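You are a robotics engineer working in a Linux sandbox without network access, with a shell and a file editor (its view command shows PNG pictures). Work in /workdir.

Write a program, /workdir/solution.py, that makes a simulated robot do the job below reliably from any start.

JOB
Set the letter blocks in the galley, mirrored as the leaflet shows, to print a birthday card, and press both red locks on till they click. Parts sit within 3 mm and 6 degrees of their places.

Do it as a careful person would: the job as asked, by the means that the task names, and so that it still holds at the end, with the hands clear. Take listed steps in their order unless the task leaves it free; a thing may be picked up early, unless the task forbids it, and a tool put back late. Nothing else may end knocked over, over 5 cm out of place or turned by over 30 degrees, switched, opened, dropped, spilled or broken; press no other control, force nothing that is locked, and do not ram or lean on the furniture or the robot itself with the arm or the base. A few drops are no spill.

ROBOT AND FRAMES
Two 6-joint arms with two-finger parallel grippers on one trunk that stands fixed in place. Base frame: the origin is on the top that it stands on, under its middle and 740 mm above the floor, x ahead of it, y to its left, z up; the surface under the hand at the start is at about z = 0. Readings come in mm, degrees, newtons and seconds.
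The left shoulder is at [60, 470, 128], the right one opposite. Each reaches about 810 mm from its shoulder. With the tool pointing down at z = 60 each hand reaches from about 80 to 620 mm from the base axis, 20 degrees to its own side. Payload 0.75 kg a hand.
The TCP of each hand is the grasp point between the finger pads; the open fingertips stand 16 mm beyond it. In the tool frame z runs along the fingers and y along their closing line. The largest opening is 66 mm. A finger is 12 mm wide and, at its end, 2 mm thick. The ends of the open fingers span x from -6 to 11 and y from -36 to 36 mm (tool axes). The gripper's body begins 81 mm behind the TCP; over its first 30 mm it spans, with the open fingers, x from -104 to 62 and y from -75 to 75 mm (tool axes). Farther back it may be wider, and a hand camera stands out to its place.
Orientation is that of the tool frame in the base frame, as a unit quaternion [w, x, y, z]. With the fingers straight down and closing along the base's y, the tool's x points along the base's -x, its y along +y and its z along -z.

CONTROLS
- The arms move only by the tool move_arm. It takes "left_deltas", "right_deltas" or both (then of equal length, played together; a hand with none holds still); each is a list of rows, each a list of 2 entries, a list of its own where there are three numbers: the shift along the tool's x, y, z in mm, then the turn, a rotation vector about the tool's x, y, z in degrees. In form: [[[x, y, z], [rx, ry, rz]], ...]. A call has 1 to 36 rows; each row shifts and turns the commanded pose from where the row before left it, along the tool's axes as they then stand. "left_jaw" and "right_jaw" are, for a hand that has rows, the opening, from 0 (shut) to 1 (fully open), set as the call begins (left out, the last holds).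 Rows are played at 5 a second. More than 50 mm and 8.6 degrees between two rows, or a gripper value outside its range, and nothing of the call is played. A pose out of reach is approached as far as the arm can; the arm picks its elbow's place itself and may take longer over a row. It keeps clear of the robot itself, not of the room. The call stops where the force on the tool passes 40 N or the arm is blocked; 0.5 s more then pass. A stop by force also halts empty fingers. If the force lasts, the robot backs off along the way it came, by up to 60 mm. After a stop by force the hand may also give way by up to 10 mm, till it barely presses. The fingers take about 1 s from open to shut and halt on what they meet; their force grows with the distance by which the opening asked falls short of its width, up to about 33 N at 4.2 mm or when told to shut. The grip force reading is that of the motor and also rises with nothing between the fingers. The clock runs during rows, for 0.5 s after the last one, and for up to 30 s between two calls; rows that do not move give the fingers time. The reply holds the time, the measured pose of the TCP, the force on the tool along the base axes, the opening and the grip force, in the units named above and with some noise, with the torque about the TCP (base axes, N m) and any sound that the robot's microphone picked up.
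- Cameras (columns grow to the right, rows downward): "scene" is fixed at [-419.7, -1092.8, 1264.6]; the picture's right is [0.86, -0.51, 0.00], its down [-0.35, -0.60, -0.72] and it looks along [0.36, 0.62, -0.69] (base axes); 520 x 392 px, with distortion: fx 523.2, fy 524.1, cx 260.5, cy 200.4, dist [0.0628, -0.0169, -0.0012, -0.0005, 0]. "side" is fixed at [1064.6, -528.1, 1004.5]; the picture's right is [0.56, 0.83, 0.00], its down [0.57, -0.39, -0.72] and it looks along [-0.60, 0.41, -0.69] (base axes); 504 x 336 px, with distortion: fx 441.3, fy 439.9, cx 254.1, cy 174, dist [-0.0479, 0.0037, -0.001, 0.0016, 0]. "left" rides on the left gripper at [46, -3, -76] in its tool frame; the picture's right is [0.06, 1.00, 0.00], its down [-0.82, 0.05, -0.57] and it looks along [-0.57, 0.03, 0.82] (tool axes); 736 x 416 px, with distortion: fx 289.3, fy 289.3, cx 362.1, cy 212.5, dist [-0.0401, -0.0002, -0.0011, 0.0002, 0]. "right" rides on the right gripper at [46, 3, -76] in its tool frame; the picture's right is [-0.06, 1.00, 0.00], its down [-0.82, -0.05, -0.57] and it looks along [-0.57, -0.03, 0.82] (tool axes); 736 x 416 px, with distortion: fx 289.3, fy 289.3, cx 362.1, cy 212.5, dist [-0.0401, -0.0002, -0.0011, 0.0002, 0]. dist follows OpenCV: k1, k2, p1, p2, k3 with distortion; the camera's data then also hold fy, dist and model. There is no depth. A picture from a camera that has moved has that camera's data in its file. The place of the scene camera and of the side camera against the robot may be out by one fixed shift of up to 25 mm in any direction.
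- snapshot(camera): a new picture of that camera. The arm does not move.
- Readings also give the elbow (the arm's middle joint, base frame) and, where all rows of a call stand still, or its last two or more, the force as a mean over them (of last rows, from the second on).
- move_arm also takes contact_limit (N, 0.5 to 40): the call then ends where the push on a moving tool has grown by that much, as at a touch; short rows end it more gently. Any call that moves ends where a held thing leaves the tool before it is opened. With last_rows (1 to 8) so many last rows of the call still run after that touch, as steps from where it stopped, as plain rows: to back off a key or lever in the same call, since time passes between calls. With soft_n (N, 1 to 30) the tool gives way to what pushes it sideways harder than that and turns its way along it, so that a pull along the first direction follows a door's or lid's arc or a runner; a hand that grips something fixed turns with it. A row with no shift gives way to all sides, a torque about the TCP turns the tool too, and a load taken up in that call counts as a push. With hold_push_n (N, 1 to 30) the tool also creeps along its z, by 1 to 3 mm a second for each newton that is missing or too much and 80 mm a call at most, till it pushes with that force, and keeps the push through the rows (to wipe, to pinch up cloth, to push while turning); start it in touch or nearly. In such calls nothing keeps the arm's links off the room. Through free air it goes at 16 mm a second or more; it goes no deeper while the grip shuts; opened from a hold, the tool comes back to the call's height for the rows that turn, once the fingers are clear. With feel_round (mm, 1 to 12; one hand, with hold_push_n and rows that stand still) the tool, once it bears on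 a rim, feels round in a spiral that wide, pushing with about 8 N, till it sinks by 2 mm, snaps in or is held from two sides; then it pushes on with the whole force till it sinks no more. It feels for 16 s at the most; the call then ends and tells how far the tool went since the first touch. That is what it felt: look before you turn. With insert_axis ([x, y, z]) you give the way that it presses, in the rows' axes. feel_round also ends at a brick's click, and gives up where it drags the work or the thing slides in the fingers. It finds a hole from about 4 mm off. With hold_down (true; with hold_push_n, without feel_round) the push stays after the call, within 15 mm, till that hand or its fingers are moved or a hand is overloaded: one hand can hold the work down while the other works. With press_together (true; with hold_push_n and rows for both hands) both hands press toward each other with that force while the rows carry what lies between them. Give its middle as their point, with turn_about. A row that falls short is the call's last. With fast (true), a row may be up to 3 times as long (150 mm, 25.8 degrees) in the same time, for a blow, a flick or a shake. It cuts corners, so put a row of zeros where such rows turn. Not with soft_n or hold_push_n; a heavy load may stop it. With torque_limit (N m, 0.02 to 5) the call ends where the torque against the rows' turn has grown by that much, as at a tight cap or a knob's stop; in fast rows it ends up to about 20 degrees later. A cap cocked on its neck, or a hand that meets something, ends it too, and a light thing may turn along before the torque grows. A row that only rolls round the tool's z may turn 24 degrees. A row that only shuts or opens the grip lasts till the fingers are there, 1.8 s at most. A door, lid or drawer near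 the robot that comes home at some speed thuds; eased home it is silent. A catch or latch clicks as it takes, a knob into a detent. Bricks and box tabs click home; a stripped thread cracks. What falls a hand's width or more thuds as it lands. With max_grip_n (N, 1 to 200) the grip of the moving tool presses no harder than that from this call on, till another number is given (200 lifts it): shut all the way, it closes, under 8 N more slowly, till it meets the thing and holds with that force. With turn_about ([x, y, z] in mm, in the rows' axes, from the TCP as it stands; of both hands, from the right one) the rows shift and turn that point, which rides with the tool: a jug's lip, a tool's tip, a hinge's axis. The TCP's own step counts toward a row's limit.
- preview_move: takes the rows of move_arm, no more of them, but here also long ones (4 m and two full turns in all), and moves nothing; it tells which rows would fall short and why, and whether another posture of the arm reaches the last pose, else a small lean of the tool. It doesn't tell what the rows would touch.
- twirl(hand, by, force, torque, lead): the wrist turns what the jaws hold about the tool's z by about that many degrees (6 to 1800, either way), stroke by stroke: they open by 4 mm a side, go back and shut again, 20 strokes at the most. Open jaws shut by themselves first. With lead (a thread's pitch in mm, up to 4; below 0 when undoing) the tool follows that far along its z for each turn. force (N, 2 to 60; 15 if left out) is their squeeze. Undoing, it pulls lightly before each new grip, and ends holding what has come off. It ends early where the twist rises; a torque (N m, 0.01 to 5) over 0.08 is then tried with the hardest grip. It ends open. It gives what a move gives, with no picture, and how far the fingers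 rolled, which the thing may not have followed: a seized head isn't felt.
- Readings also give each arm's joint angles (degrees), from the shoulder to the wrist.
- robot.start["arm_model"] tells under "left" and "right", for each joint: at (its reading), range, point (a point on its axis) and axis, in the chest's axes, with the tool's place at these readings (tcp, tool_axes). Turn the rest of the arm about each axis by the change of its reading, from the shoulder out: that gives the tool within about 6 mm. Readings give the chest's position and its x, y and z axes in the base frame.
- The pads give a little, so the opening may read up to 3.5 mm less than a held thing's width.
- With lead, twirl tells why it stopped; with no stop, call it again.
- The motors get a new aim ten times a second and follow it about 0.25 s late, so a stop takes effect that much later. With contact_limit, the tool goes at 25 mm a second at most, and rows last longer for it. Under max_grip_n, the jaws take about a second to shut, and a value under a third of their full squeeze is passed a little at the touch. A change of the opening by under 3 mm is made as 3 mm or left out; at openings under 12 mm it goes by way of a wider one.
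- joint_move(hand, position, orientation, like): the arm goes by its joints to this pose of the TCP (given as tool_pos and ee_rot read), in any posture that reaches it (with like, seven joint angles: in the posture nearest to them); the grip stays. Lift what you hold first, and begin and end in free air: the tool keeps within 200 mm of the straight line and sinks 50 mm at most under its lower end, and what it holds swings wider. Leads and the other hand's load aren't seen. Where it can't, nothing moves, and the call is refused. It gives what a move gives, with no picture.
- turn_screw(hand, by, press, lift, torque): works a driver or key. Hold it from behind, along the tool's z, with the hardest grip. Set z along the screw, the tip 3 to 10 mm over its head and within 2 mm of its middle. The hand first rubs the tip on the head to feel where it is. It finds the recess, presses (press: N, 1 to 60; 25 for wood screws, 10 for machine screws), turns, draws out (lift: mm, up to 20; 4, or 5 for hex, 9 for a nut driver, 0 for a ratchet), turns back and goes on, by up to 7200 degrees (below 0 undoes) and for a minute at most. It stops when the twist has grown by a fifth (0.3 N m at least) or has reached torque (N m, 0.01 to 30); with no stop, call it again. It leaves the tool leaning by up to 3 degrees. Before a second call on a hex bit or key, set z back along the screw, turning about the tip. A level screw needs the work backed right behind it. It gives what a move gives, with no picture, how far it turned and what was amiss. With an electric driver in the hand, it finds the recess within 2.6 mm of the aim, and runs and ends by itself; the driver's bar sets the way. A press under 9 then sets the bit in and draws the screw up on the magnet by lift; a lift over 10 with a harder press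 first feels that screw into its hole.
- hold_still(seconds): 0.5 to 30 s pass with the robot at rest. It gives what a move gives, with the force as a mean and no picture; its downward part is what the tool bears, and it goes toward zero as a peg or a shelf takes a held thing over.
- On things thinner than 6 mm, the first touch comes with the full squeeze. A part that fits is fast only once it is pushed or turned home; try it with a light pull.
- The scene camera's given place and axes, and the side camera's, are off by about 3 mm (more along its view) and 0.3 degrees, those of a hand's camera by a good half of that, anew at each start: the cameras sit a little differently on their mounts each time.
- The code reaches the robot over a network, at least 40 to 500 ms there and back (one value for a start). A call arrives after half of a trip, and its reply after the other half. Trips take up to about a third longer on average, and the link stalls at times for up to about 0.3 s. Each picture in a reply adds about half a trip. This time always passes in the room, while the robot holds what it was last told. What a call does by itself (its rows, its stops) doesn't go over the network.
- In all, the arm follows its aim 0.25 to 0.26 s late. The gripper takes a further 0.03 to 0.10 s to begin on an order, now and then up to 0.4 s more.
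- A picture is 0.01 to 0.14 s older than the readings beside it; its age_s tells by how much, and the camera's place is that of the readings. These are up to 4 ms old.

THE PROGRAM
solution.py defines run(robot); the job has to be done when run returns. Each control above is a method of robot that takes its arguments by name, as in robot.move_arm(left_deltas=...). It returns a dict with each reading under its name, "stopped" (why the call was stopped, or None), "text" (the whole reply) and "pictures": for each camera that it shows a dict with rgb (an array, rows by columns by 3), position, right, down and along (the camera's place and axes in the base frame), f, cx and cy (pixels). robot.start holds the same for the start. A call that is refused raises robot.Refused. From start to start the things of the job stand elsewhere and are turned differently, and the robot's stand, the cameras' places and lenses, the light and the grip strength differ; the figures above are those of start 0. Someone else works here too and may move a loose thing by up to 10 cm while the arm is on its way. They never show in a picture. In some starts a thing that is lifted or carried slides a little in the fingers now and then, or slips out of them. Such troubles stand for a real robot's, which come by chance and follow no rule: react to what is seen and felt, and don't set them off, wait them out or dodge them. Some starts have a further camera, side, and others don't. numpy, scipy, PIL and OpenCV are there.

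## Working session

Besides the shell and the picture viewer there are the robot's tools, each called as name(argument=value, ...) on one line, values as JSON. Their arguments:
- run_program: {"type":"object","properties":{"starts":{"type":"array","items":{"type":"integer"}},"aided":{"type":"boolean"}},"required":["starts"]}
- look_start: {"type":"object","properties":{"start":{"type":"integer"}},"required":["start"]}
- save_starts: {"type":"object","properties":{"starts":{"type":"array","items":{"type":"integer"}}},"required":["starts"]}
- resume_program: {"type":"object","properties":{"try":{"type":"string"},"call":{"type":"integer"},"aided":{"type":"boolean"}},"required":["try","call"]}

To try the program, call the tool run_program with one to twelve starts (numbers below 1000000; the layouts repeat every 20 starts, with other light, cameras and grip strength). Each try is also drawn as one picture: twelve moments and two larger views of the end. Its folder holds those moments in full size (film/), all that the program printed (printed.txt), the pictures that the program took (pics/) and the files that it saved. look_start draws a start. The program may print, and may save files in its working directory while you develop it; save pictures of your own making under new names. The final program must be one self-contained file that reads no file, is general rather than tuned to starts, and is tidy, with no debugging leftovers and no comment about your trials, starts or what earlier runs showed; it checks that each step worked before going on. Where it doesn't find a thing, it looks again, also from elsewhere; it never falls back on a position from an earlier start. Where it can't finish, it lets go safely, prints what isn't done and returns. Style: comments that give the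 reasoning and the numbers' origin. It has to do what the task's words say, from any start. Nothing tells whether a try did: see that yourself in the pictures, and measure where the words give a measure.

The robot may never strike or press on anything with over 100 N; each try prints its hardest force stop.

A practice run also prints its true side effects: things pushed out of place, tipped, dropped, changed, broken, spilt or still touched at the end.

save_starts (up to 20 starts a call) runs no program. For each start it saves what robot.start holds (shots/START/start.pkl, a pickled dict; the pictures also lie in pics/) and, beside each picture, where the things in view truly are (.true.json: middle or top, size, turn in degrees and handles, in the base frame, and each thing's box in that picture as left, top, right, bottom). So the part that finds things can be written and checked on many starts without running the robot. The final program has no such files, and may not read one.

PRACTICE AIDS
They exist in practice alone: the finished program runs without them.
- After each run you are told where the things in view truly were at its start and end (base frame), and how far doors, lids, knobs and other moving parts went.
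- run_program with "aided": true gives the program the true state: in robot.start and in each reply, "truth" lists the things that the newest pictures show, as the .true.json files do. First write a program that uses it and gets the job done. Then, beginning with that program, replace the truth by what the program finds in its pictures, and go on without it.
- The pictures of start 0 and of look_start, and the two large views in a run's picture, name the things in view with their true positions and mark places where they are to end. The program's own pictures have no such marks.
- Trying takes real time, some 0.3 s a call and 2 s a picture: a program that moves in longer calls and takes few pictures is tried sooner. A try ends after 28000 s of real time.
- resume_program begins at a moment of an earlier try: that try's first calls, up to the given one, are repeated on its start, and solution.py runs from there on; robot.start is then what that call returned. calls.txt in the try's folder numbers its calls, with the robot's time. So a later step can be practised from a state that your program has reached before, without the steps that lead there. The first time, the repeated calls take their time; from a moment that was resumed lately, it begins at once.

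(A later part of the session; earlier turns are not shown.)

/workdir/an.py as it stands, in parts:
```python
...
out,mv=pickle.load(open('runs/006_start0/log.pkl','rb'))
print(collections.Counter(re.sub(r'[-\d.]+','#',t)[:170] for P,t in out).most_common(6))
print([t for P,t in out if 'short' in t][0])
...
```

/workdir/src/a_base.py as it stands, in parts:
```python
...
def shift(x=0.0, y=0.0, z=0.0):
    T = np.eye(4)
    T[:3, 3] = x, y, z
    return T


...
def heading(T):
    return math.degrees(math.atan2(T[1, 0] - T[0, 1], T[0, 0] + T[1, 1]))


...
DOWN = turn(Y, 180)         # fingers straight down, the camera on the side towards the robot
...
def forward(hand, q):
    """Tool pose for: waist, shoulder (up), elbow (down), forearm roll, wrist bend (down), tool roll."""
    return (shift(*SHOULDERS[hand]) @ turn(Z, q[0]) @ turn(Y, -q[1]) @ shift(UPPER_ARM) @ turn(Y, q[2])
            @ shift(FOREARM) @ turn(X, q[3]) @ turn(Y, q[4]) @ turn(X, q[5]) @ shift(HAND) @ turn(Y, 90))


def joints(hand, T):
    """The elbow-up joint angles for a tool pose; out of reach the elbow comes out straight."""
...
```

View /workdir/v/a.png

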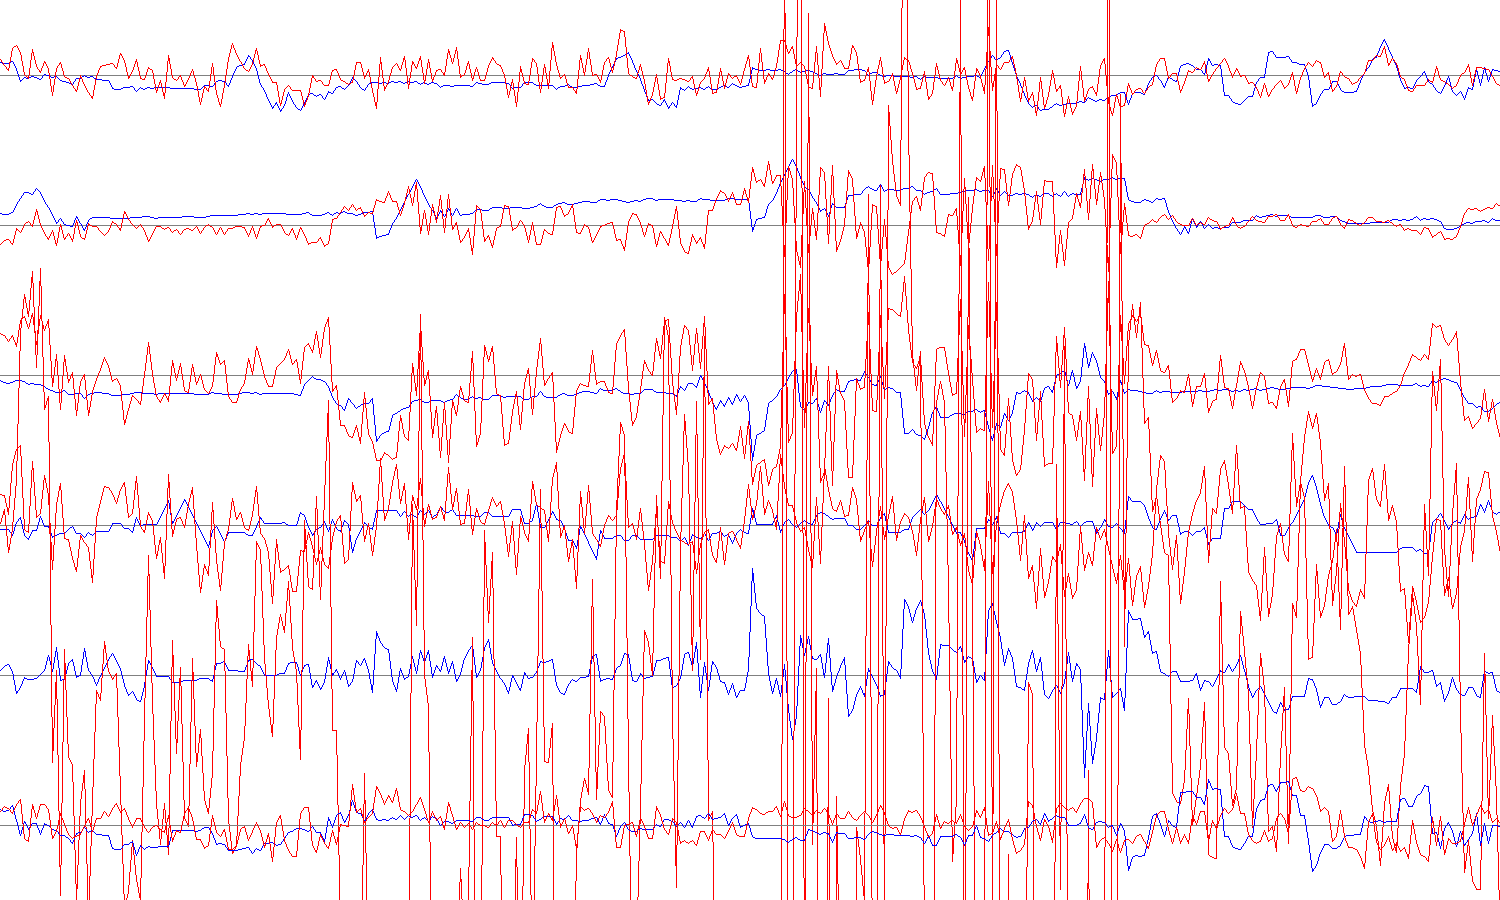

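```bash
cd /workdir; cat > probe2.py <<'E'
def run(robot):
    np.set_printoptions(linewidth=200,suppress=True,precision=2)
    s=robot.start;h='right'
    def like(q):return [q[0],78.75-q[1],0,q[2]+11.25,q[3],q[4],q[5]]
    def jm(h,T,lk=None):
        q=Rotation.from_matrix(T[:3,:3]).as_quat();return robot.joint_move(hand=h,position=T[:3,3].tolist(),orientation=[q[3],q[0],q[1],q[2]],like=[float(x) for x in lk] if lk else s[h+'_joint angles'])
    def show(r,B):print(r['time'],r[h+'_joint angles'],np.array(r[h+'_tool_pos'])-B[:3,3],r[h+'_wrist_force'][:2])
    jm('left',shift(260,420,220)@DOWN);A=shift(300,55,60)@DOWN;jm(h,A);Z0=[[0,0,0],[0,0,0]]
    for name,steps,hold in(('zero',[0]*4,0),('alt',[.3,-.3]*4,0),('tiny',[.02]*6,0),('ramp',[.25]*10,0),('ramp hold',[-.25]*10,4)):
        print(name)
        for d in steps:
            A=A@shift(0,-d,0);show(robot.move_arm(right_deltas=[[[0,-d,0],[0,0,0]]]+[Z0]*hold),A)
    q=joints(h,A);print('jm')
    for d in [0]*3+[.1]*8+[-.1]*8:
        q[4]+=d;B=forward(h,q);r=jm(h,B,like(q));show(r,B)
    print(r['text'][:200])
E
cat src/a_base.py probe2.py > solution.py
```

```text
(no output)
```

run_program(starts=[0], aided=true)

```text
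start 0: the program ran to its end; ended at 56 s after 59 calls; force stops 0; side effects: none; picture: runs/007_start0/film.png
truly, at the start (base frame, mm): type galley middle [269.0, -50.0, 10.0], turned 154.0 degrees; letter h block middle [257.0, 177.0, 17.0], turned 24.0 degrees; letter a block middle [329.0, 327.0, 17.0], turned 25.0 degrees; letter p block middle [386.0, -256.0, 17.0], turned 109.0 degrees; letter p block middle [290.0, -224.0, 17.0], turned -146.0 degrees; letter y block middle [298.0, 247.0, 17.0], turned 8.0 degrees; letter b block middle [298.0, -309.0, 17.0], turned 178.0 degrees; letter i block middle [397.0, -350.0, 17.0], turned 94.0 degrees; letter r block middle [457.0, 365.0, 12.0], turned 100.0 degrees; letter t block middle [254.0, 355.0, 17.0], turned -114.0 degrees; letter h block middle [289.0, -404.0, 17.0], turned 108.0 degrees; letter d block middle [346.0, -386.0, 17.0], turned 107.0 degrees; letter a block middle [328.0, 160.0, 17.0], turned 150.0 degrees; letter y block middle [394.0, 265.0, 17.0], turned -132.0 degrees; line lock middle [455.0, 114.0, 13.0], turned 52.0 degrees; line lock middle [243.0, -343.0, 18.0], turned 150.0 degrees
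truly, at the end (base frame, mm): type galley middle [269.0, -50.0, 10.0], turned 154.0 degrees; letter h block middle [257.0, 177.0, 17.0], turned 24.0 degrees; letter a block middle [329.0, 327.0, 17.0], turned 25.0 degrees; letter p block middle [386.0, -256.0, 17.0], turned 109.0 degrees; letter p block middle [290.0, -224.0, 17.0], turned -146.0 degrees; letter y block middle [298.0, 247.0, 17.0], turned 8.0 degrees; letter b block middle [298.0, -309.0, 17.0], turned 178.0 degrees; letter i block middle [397.0, -350.0, 17.0], turned 94.0 degrees; letter r block middle [457.0, 365.0, 12.0], turned 100.0 degrees; letter t block middle [254.0, 355.0, 17.0], turned -114.0 degrees; letter h block middle [289.0, -404.0, 17.0], turned 108.0 degrees; letter d block middle [346.0, -386.0, 17.0], turned 107.0 degrees; letter a block middle [328.0, 160.0, 17.0], turned 150.0 degrees; letter y block middle [394.0, 265.0, 17.0], turned -132.0 degrees; line lock middle [455.0, 114.0, 13.0], turned 52.0 degrees; line lock middle [243.0, -343.0, 18.0], turned 150.0 degrees
 -13.7 ] [3.2, 6.9]
28.7 [65.4, 54.6, 0.0, 36.9, 0.1, 90.3, 65.1] [ -1.9   -1.88 -13.7 ] [-6.0, -12.6]
30.3 [65.4, 54.6, 0.0, 36.8, 0.1, 90.3, 65.1] [ -1.9   -2.03 -13.6 ] [-5.0, -11.5]
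31.8 [65.4, 54.6, 0.0, 36.0, 0.1, 90.8, 65.1] [-1.4  -1.18 -9.9 ] [-8.9, -20.3]
33.4 [65.4, 54.7, 0.0, 35.9, 0.1, 90.9, 65.1] [-1.4  -1.33 -9.8 ] [-8.7, -19.5]
34.9 [65.4, 54.7, 0.0, 35.9, 0.1, 90.8, 65.1] [-1.2  -1.38 -9.9 ] [-3.9, -9.5]
36.5 [65.4, 54.7, 0.0, 35.9, 0.1, 90.5, 65.1] [ -1.    -1.13 -10.2 ] [3.1, 5.9]
38.0 [65.4, 54.7, 0.0, 36.0, 0.1, 90.5, 65.1] [ -1.1   -1.48 -10.5 ] [2.4, 6.6]
39.6 [65.4, 54.7, 0.0, 36.0, 0.1, 90.5, 65.1] [ -1.1   -1.63 -10.6 ] [2.8, 4.9]
41.1 [65.4, 54.7, 0.0, 36.1, 0.1, 90.5, 65.1] [ -1.2   -1.98 -10.8 ] [3.3, 4.5]
jm
41.9 [65.4, 54.7, 0.0, 36.1, 0.1, 90.5, 65.1] [ -1.2   -1.98 -10.9 ] [-2.0, -3.8]
42.7 [65.4, 54.7, 0.0, 36.1, 0.1, 90.5, 65.1] [ -1.2   -1.98 -11.  ] [-2.2, -4.8]
43.4 [65.4, 54.7, 0.0, 36.1, 0.1, 90.5, 65.1] [ -1.2   -2.08 -11.1 ] [-1.8, -3.3]
44.2 [65.4, 54.7, 0.0, 36.5, 0.1, 90.2, 65.1] [ -1.36  -2.46 -13.6 ] [4.6, 10.8]
44.9 [65.4, 54.7, 0.0, 36.6, 0.1, 90.2, 65.1] [ -1.31  -2.45 -13.9 ] [3.2, 7.7]
45.7 [65.4, 54.7, 0.0, 36.6, 0.1, 90.2, 65.1] [ -1.17  -2.13 -13.9 ] [2.5, 7.1]
46.4 [65.4, 54.7, 0.0, 37.4, 0.1, 90.0, 65.1] [ -2.02  -3.71 -18.2 ] [0.7, 0.5]
47.2 [65.4, 54.7, 0.0, 36.9, 0.1, 90.7, 65.1] [ -1.98  -3.8  -15.51] [-6.0, -15.0]
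48.0 [65.4, 54.7, 0.0, 37.0, 0.1, 90.4, 65.1] [ -1.33  -2.58 -15.81] [5.9, 13.5]
48.7 [65.4, 54.7, 0.0, 37.0, 0.1, 90.6, 65.1] [ -1.59  -3.36 -16.11] [-0.8, -4.1]
49.5 [65.4, 54.7, 0.0, 37.0, 0.1, 90.7, 65.1] [ -1.44  -3.04 -16.02] [-0.8, -4.2]
50.2 [65.4, 54.7, 0.0, 37.0, 0.1, 90.7, 65.1] [ -1.59  -3.36 -16.01] [-1.0, -3.3]
51.0 [65.4, 54.7, 0.0, 37.0, 0.0, 90.7, 65.1] [ -1.73  -3.68 -15.91] [-1.3, -3.5]
51.7 [65.4, 54.7, 0.0, 36.6, 0.0, 91.0, 65.1] [ -1.88  -3.8  -13.81] [-7.7, -17.7]
52.5 [65.4, 54.7, 0.0, 36.5, 0.0, 91.0, 65.1] [ -1.92  -4.11 -13.7 ] [-6.7, -16.9]
53.2 [65.4, 54.7, 0.0, 36.5, 0.0, 91.1, 65.1] [ -2.07  -4.33 -13.6 ] [-7.6, -16.3]
54.0 [65.4, 54.9, 0.0, 35.8, 0.0, 91.0, 65.2] [ -1.31  -2.65 -12.2 ] [2.7, 5.9]
54.7 [65.4, 54.9, 0.0, 36.1, 0.0, 90.7, 65.4] [ -1.16  -2.66 -13.4 ] [4.1, 6.9]
55.5 [65.4, 54.9, 0.0, 36.1, 0.0, 90.8, 65.4] [ -1.5   -3.48 -13.5 ] [-7.7, -17.6]
time: 55.5
left_tool_pos: [258.8, 420.1, 216.2]
left_ee_rot: [-0.008, 0.001, 1.0, 0.003]
left_wrist_force: [0.8, -1.1, 1.0]
left_wrist_torque: [0.01, 0.03, 0.1]
left_gripper_width: 66.0
left_finger_fo
```

```bash
cd /workdir; cat runs/007_start0/printed.txt
```

```text
zero
5.2 [65.4, 54.4, 0.0, 36.5, 0.2, 90.7, 65.0] [ -1.8  -3.9 -10.4] [-8.3, -20.0]
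6.0 [65.4, 54.4, 0.0, 36.5, 0.2, 90.7, 65.0] [ -1.8  -3.9 -10.4] [-8.0, -18.5]
6.7 [65.4, 54.4, 0.0, 36.5, 0.2, 90.7, 65.0] [ -1.9  -3.8 -10.2] [-8.5, -17.7]
7.5 [65.4, 54.4, 0.0, 36.5, 0.2, 90.7, 65.0] [ -1.8  -3.7 -10.2] [-7.1, -17.7]
alt
8.2 [65.4, 54.4, 0.0, 36.4, 0.2, 90.7, 65.0] [ -1.8  -3.3 -10.2] [-6.1, -17.0]
9.0 [65.4, 54.5, 0.0, 36.4, 0.2, 90.4, 65.0] [ -1.1  -2.6 -10.2] [0.7, 0.5]
9.8 [65.4, 54.5, 0.0, 36.4, 0.2, 90.3, 65.0] [ -1.2  -2.3 -10.3] [0.7, 0.4]
10.5 [65.4, 54.5, 0.0, 36.4, 0.2, 90.3, 65.0] [ -1.2  -2.7 -10.4] [-0.2, 0.5]
11.3 [65.4, 54.5, 0.0, 36.5, 0.2, 90.3, 65.0] [ -1.2  -2.4 -10.5] [0.2, 1.0]
12.0 [65.4, 54.5, 0.0, 36.5, 0.2, 90.3, 65.0] [ -1.3  -2.7 -10.6] [0.7, -0.1]
12.8 [65.4, 54.5, 0.0, 36.5, 0.1, 90.3, 65.0] [ -1.5  -2.4 -10.9] [0.0, 0.7]
13.5 [65.4, 54.5, 0.0, 36.5, 0.1, 90.3, 65.0] [ -1.5  -2.7 -11. ] [-0.6, -0.3]
tiny
14.3 [65.4, 54.5, 0.0, 36.5, 0.1, 90.3, 65.0] [ -1.5   -2.78 -11.1 ] [0.4, 0.5]
15.0 [65.4, 54.5, 0.0, 36.5, 0.1, 90.3, 65.0] [ -1.6   -2.76 -11.2 ] [0.6, -0.1]
15.8 [65.4, 54.5, 0.0, 36.5, 0.1, 90.3, 65.0] [ -1.6   -2.74 -11.2 ] [0.5, -0.5]
16.5 [65.4, 54.5, 0.0, 36.5, 0.1, 90.3, 65.1] [ -1.6   -2.72 -11.3 ] [0.0, -0.5]
17.3 [65.4, 54.5, 0.0, 36.5, 0.1, 90.3, 65.1] [ -1.6  -2.7 -11.4] [-0.3, -0.5]
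18.1 [65.4, 54.5, 0.0, 36.5, 0.1, 90.3, 65.1] [ -1.5   -2.78 -11.6 ] [0.2, -0.9]
ramp
18.8 [65.4, 54.5, 0.0, 36.5, 0.1, 90.3, 65.1] [ -1.5   -2.53 -11.7 ] [0.3, 0.4]
19.6 [65.4, 54.5, 0.0, 36.5, 0.1, 90.3, 65.1] [ -1.5   -2.38 -11.8 ] [1.0, 0.9]
20.3 [65.4, 54.5, 0.0, 36.5, 0.1, 90.5, 65.1] [ -1.7   -2.63 -11.9 ] [-9.1, -18.7]
21.1 [65.4, 54.6, 0.0, 36.5, 0.1, 90.5, 65.1] [ -1.7   -2.28 -11.9 ] [-1.6, -4.0]
21.8 [65.4, 54.6, 0.0, 36.5, 0.1, 90.5, 65.1] [ -1.7   -2.03 -11.9 ] [-2.3, -4.8]
22.6 [65.4, 54.6, 0.0, 36.8, 0.1, 90.2, 65.1] [ -1.5   -1.48 -13.3 ] [4.6, 11.0]
23.3 [65.4, 54.6, 0.0, 36.8, 0.1, 90.1, 65.1] [ -1.5   -1.33 -13.4 ] [4.9, 10.0]
24.1 [65.4, 54.6, 0.0, 36.8, 0.1, 90.1, 65.1] [ -1.5   -1.18 -13.5 ] [4.6, 9.8]
24.8 [65.4, 54.6, 0.0, 36.8, 0.1, 90.1, 65.1] [ -1.5   -0.93 -13.5 ] [4.0, 10.1]
25.6 [65.4, 54.6, 0.0, 36.8, 0.1, 90.1, 65.1] [ -1.6   -0.78 -13.6 ] [4.2, 8.5]
ramp hold
27.1 [65.4, 54.6, 0.0, 36.9, 0.1, 90.1, 65.1] [ -1.6   -1.13 -13.7 ] [3.2, 6.9]
28.7 [65.4, 54.6, 0.0, 36.9, 0.1, 90.3, 65.1] [ -1.9   -1.88 -13.7 ] [-6.0, -12.6]
30.3 [65.4, 54.6, 0.0, 36.8, 0.1, 90.3, 65.1] [ -1.9   -2.03 -13.6 ] [-5.0, -11.5]
31.8 [65.4, 54.6, 0.0, 36.0, 0.1, 90.8, 65.1] [-1.4  -1.18 -9.9 ] [-8.9, -20.3]
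33.4 [65.4, 54.7, 0.0, 35.9, 0.1, 90.9, 65.1] [-1.4  -1.33 -9.8 ] [-8.7, -19.5]
34.9 [65.4, 54.7, 0.0, 35.9, 0.1, 90.8, 65.1] [-1.2  -1.38 -9.9 ] [-3.9, -9.5]
36.5 [65.4, 54.7, 0.0, 35.9, 0.1, 90.5, 65.1] [ -1.    -1.13 -10.2 ] [3.1, 5.9]
38.0 [65.4, 54.7, 0.0, 36.0, 0.1, 90.5, 65.1] [ -1.1   -1.48 -10.5 ] [2.4, 6.6]
39.6 [65.4, 54.7, 0.0, 36.0, 0.1, 90.5, 65.1] [ -1.1   -1.63 -10.6 ] [2.8, 4.9]
41.1 [65.4, 54.7, 0.0, 36.1, 0.1, 90.5, 65.1] [ -1.2   -1.98 -10.8 ] [3.3, 4.5]
jm
41.9 [65.4, 54.7, 0.0, 36.1, 0.1, 90.5, 65.1] [ -1.2   -1.98 -10.9 ] [-2.0, -3.8]
42.7 [65.4, 54.7, 0.0, 36.1, 0.1, 90.5, 65.1] [ -1.2   -1.98 -11.  ] [-2.2, -4.8]
43.4 [65.4, 54.7, 0.0, 36.1, 0.1, 90.5, 65.1] [ -1.2   -2.08 -11.1 ] [-1.8, -3.3]
44.2 [65.4, 54.7, 0.0, 36.5, 0.1, 90.2, 65.1] [ -1.36  -2.46 -13.6 ] [4.6, 10.8]
44.9 [65.4, 54.7, 0.0, 36.6, 0.1, 90.2, 65.1] [ -1.31  -2.45 -13.9 ] [3.2, 7.7]
45.7 [65.4, 54.7, 0.0, 36.6, 0.1, 90.2, 65.1] [ -1.17  -2.13 -13.9 ] [2.5, 7.1]
46.4 [65.4, 54.7, 0.0, 37.4, 0.1, 90.0, 65.1] [ -2.02  -3.71 -18.2 ] [0.7, 0.5]
47.2 [65.4, 54.7, 0.0, 36.9, 0.1, 90.7, 65.1] [ -1.98  -3.8  -15.51] [-6.0, -15.0]
48.0 [65.4, 54.7, 0.0, 37.0, 0.1, 90.4, 65.1] [ -1.33  -2.58 -15.81] [5.9, 13.5]
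48.7 [65.4, 54.7, 0.0, 37.0, 0.1, 90.6, 65.1] [ -1.59  -3.36 -16.11] [-0.8, -4.1]
49.5 [65.4, 54.7, 0.0, 37.0, 0.1, 90.7, 65.1] [ -1.44  -3.04 -16.02] [-0.8, -4.2]
50.2 [65.4, 54.7, 0.0, 37.0, 0.1, 90.7, 65.1] [ -1.59  -3.36 -16.01] [-1.0, -3.3]
51.0 [65.4, 54.7, 0.0, 37.0, 0.0, 90.7, 65.1] [ -1.73  -3.68 -15.91] [-1.3, -3.5]
51.7 [65.4, 54.7, 0.0, 36.6, 0.0, 91.0, 65.1] [ -1.88  -3.8  -13.81] [-7.7, -17.7]
52.5 [65.4, 54.7, 0.0, 36.5, 0.0, 91.0, 65.1] [ -1.92  -4.11 -13.7 ] [-6.7, -16.9]
53.2 [65.4, 54.7, 0.0, 36.5, 0.0, 91.1, 65.1] [ -2.07  -4.33 -13.6 ] [-7.6, -16.3]
54.0 [65.4, 54.9, 0.0, 35.8, 0.0, 91.0, 65.2] [ -1.31  -2.65 -12.2 ] [2.7, 5.9]
54.7 [65.4, 54.9, 0.0, 36.1, 0.0, 90.7, 65.4] [ -1.16  -2.66 -13.4 ] [4.1, 6.9]
55.5 [65.4, 54.9, 0.0, 36.1, 0.0, 90.8, 65.4] [ -1.5   -3.48 -13.5 ] [-7.7, -17.6]
time: 55.5
left_tool_pos: [258.8, 420.1, 216.2]
left_ee_rot: [-0.008, 0.001, 1.0, 0.003]
left_wrist_force: [0.8, -1.1, 1.0]
left_wrist_torque: [0.01, 0.03, 0.1]
left_gripper_width: 66.0
left_finger_fo
```

```bash
cd /workdir; cat > an3.py <<'E'
exec(open('an.py').read().split("print(coll")[0])
D=[]
for P,t in out:
    m=re.search(r'row ([\d, ]+) \(',t);bad=[int(x) for x in m.group(1).replace(',',' ').split()] if m else []
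    if m and 'body' not in t:print(t[:160]);continue
    first=min(bad) if bad else 13
    for k in range(max(1,first-3),min(first,12)+1):D.append((P[k],k==first))
T=np.array([d[0] for d in D]);y=np.array([d[1] for d in D]);near=T[:,1,3]<-200
from scipy.optimize import differential_evolution as de
def body(v):
    a,b,c,d,e=v
    return np.array([(-104,s*a,z) for s in(1,0,-1) for z in(-81,-111)]+[(x,s*75,-95) for s in(1,-1) for x in(-b,b)]+[(62,s*c,z) for s in(1,-1) for z in(-70,-111)]+[(0,s*69,-19) for s in(1,-1)]+[(d*np.cos(t),d*np.sin(t),z) for t in np.arange(8)*np.pi/4 for z in(-140,-200)]+[(0,s*36,16) for s in(1,-1)])
for name,k,c in(('shoulder',near,(60,-470)),('pole',~near,(0,0))):
    B=body([30,20,30,40,0]);W=np.einsum('nij,mj->nmi',T[k,:3,:3],B)+T[k,None,:3,3];r=np.hypot(W[...,0]-c[0],W[...,1]-c[1]).min(1)
    print(name,k.sum(),'bad',np.percentile(r[y[k]],[5,25,50,75,90,95,100]),'ok',np.percentile(r[~y[k]],[0,1,5,10,25]))
    for i in np.argsort(-r*y[k])[:8]:
        U=T[k][i];print('   ',round(r[i]),U[:3,3],round(heading(U@DOWN)),U[:3,2],joints('right',U))
E
python3 an3.py
```

```text
shoulder 968 bad [ 43.5   68.27  81.56  91.    95.35 100.72 111.16] ok [ 25.83  51.67  78.39  90.98 107.01]
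    111 [ 309.98 -485.35   27.  ] -159 [ 0.47  0.18 -0.87] [-18.26  94.42 145.39  52.33  23.78  94.47]
    105 [ 175.29 -390.5    27.  ] -15 [-0.48  0.13 -0.87] [ 14.3   84.54 135.37  15.35  66.71  19.54]
    104 [ 218.6  -448.24   34.75] -101 [-0.16 -0.43 -0.89] [ 29.57  86.62 134.29 -19.06  65.55 142.16]
    104 [ 208.54 -459.49   42.5 ] 49 [-0.22 -0.37 -0.9 ] [ 23.67  90.75 135.4  -15.78  67.11 -16.69]
    102 [ 188.22 -379.76   42.5 ] 81 [ 0.01 -0.22 -0.98] [ 46.55  98.43 138.54 -10.41  59.33 -27.95]
    101 [ 221.07 -419.89   27.  ] 70 [ 0.  0. -1.] [ 17.28  99.88 142.38   0.    47.5  -53.03]
    100 [ 217.21 -501.89   34.75] -85 [-0.02  0.47 -0.88] [-37.73  89.48 137.34  23.51  63.01  33.03]
    99 [ 151.34 -367.63   86.25] 24 [-0.35 -0.16 -0.92] [ 40.02  98.28 130.51   5.75  79.66  13.52]
pole 335 bad [ 4.35 10.43 15.91 18.61 31.72 32.56 33.39] ok [ 3.02 11.44 24.55 33.88 60.3 ]
    33 [101.2   40.62  27.  ] 96 [-0.03  0.26 -0.97] [ 84.17  49.84  78.06   4.24  47.17 -14.59]
    32 [77.2  -1.86 75.  ] -161 [-0.  0. -1.] [  87.9    52.87   71.78    0.     71.1  -110.97]
    19 [81.82  7.3  75.  ] 142 [ 0.39 -0.31 -0.87] [ 96.03  35.92  47.37 -21.4   99.71 -45.66]
    18 [74.94 58.21 75.  ] -165 [-0. -0. -1.] [  88.38   40.42   50.33    0.     80.09 -106.32]
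    17 [ 93.02 -66.73  27.  ] -163 [ 0.48  0.15 -0.87] [ 99.48  60.5  100.87 -38.76  52.34 -72.57]
    16 [100.75  -3.39  34.75] 55 [ 0.14  0.19 -0.97] [ 88.34  56.12  86.85 -10.5   48.32  39.78]
    13 [103.58 -98.39  34.75] 125 [ 0.15 -0.18 -0.97] [ 88.18  59.34  92.12  -9.89  67.86 -31.79]
    13 [ 98.13 -51.64  75.  ] 149 [ 0.22 -0.13 -0.97] [ 90.78  56.62  79.27 -13.09  75.79 -53.87]
```

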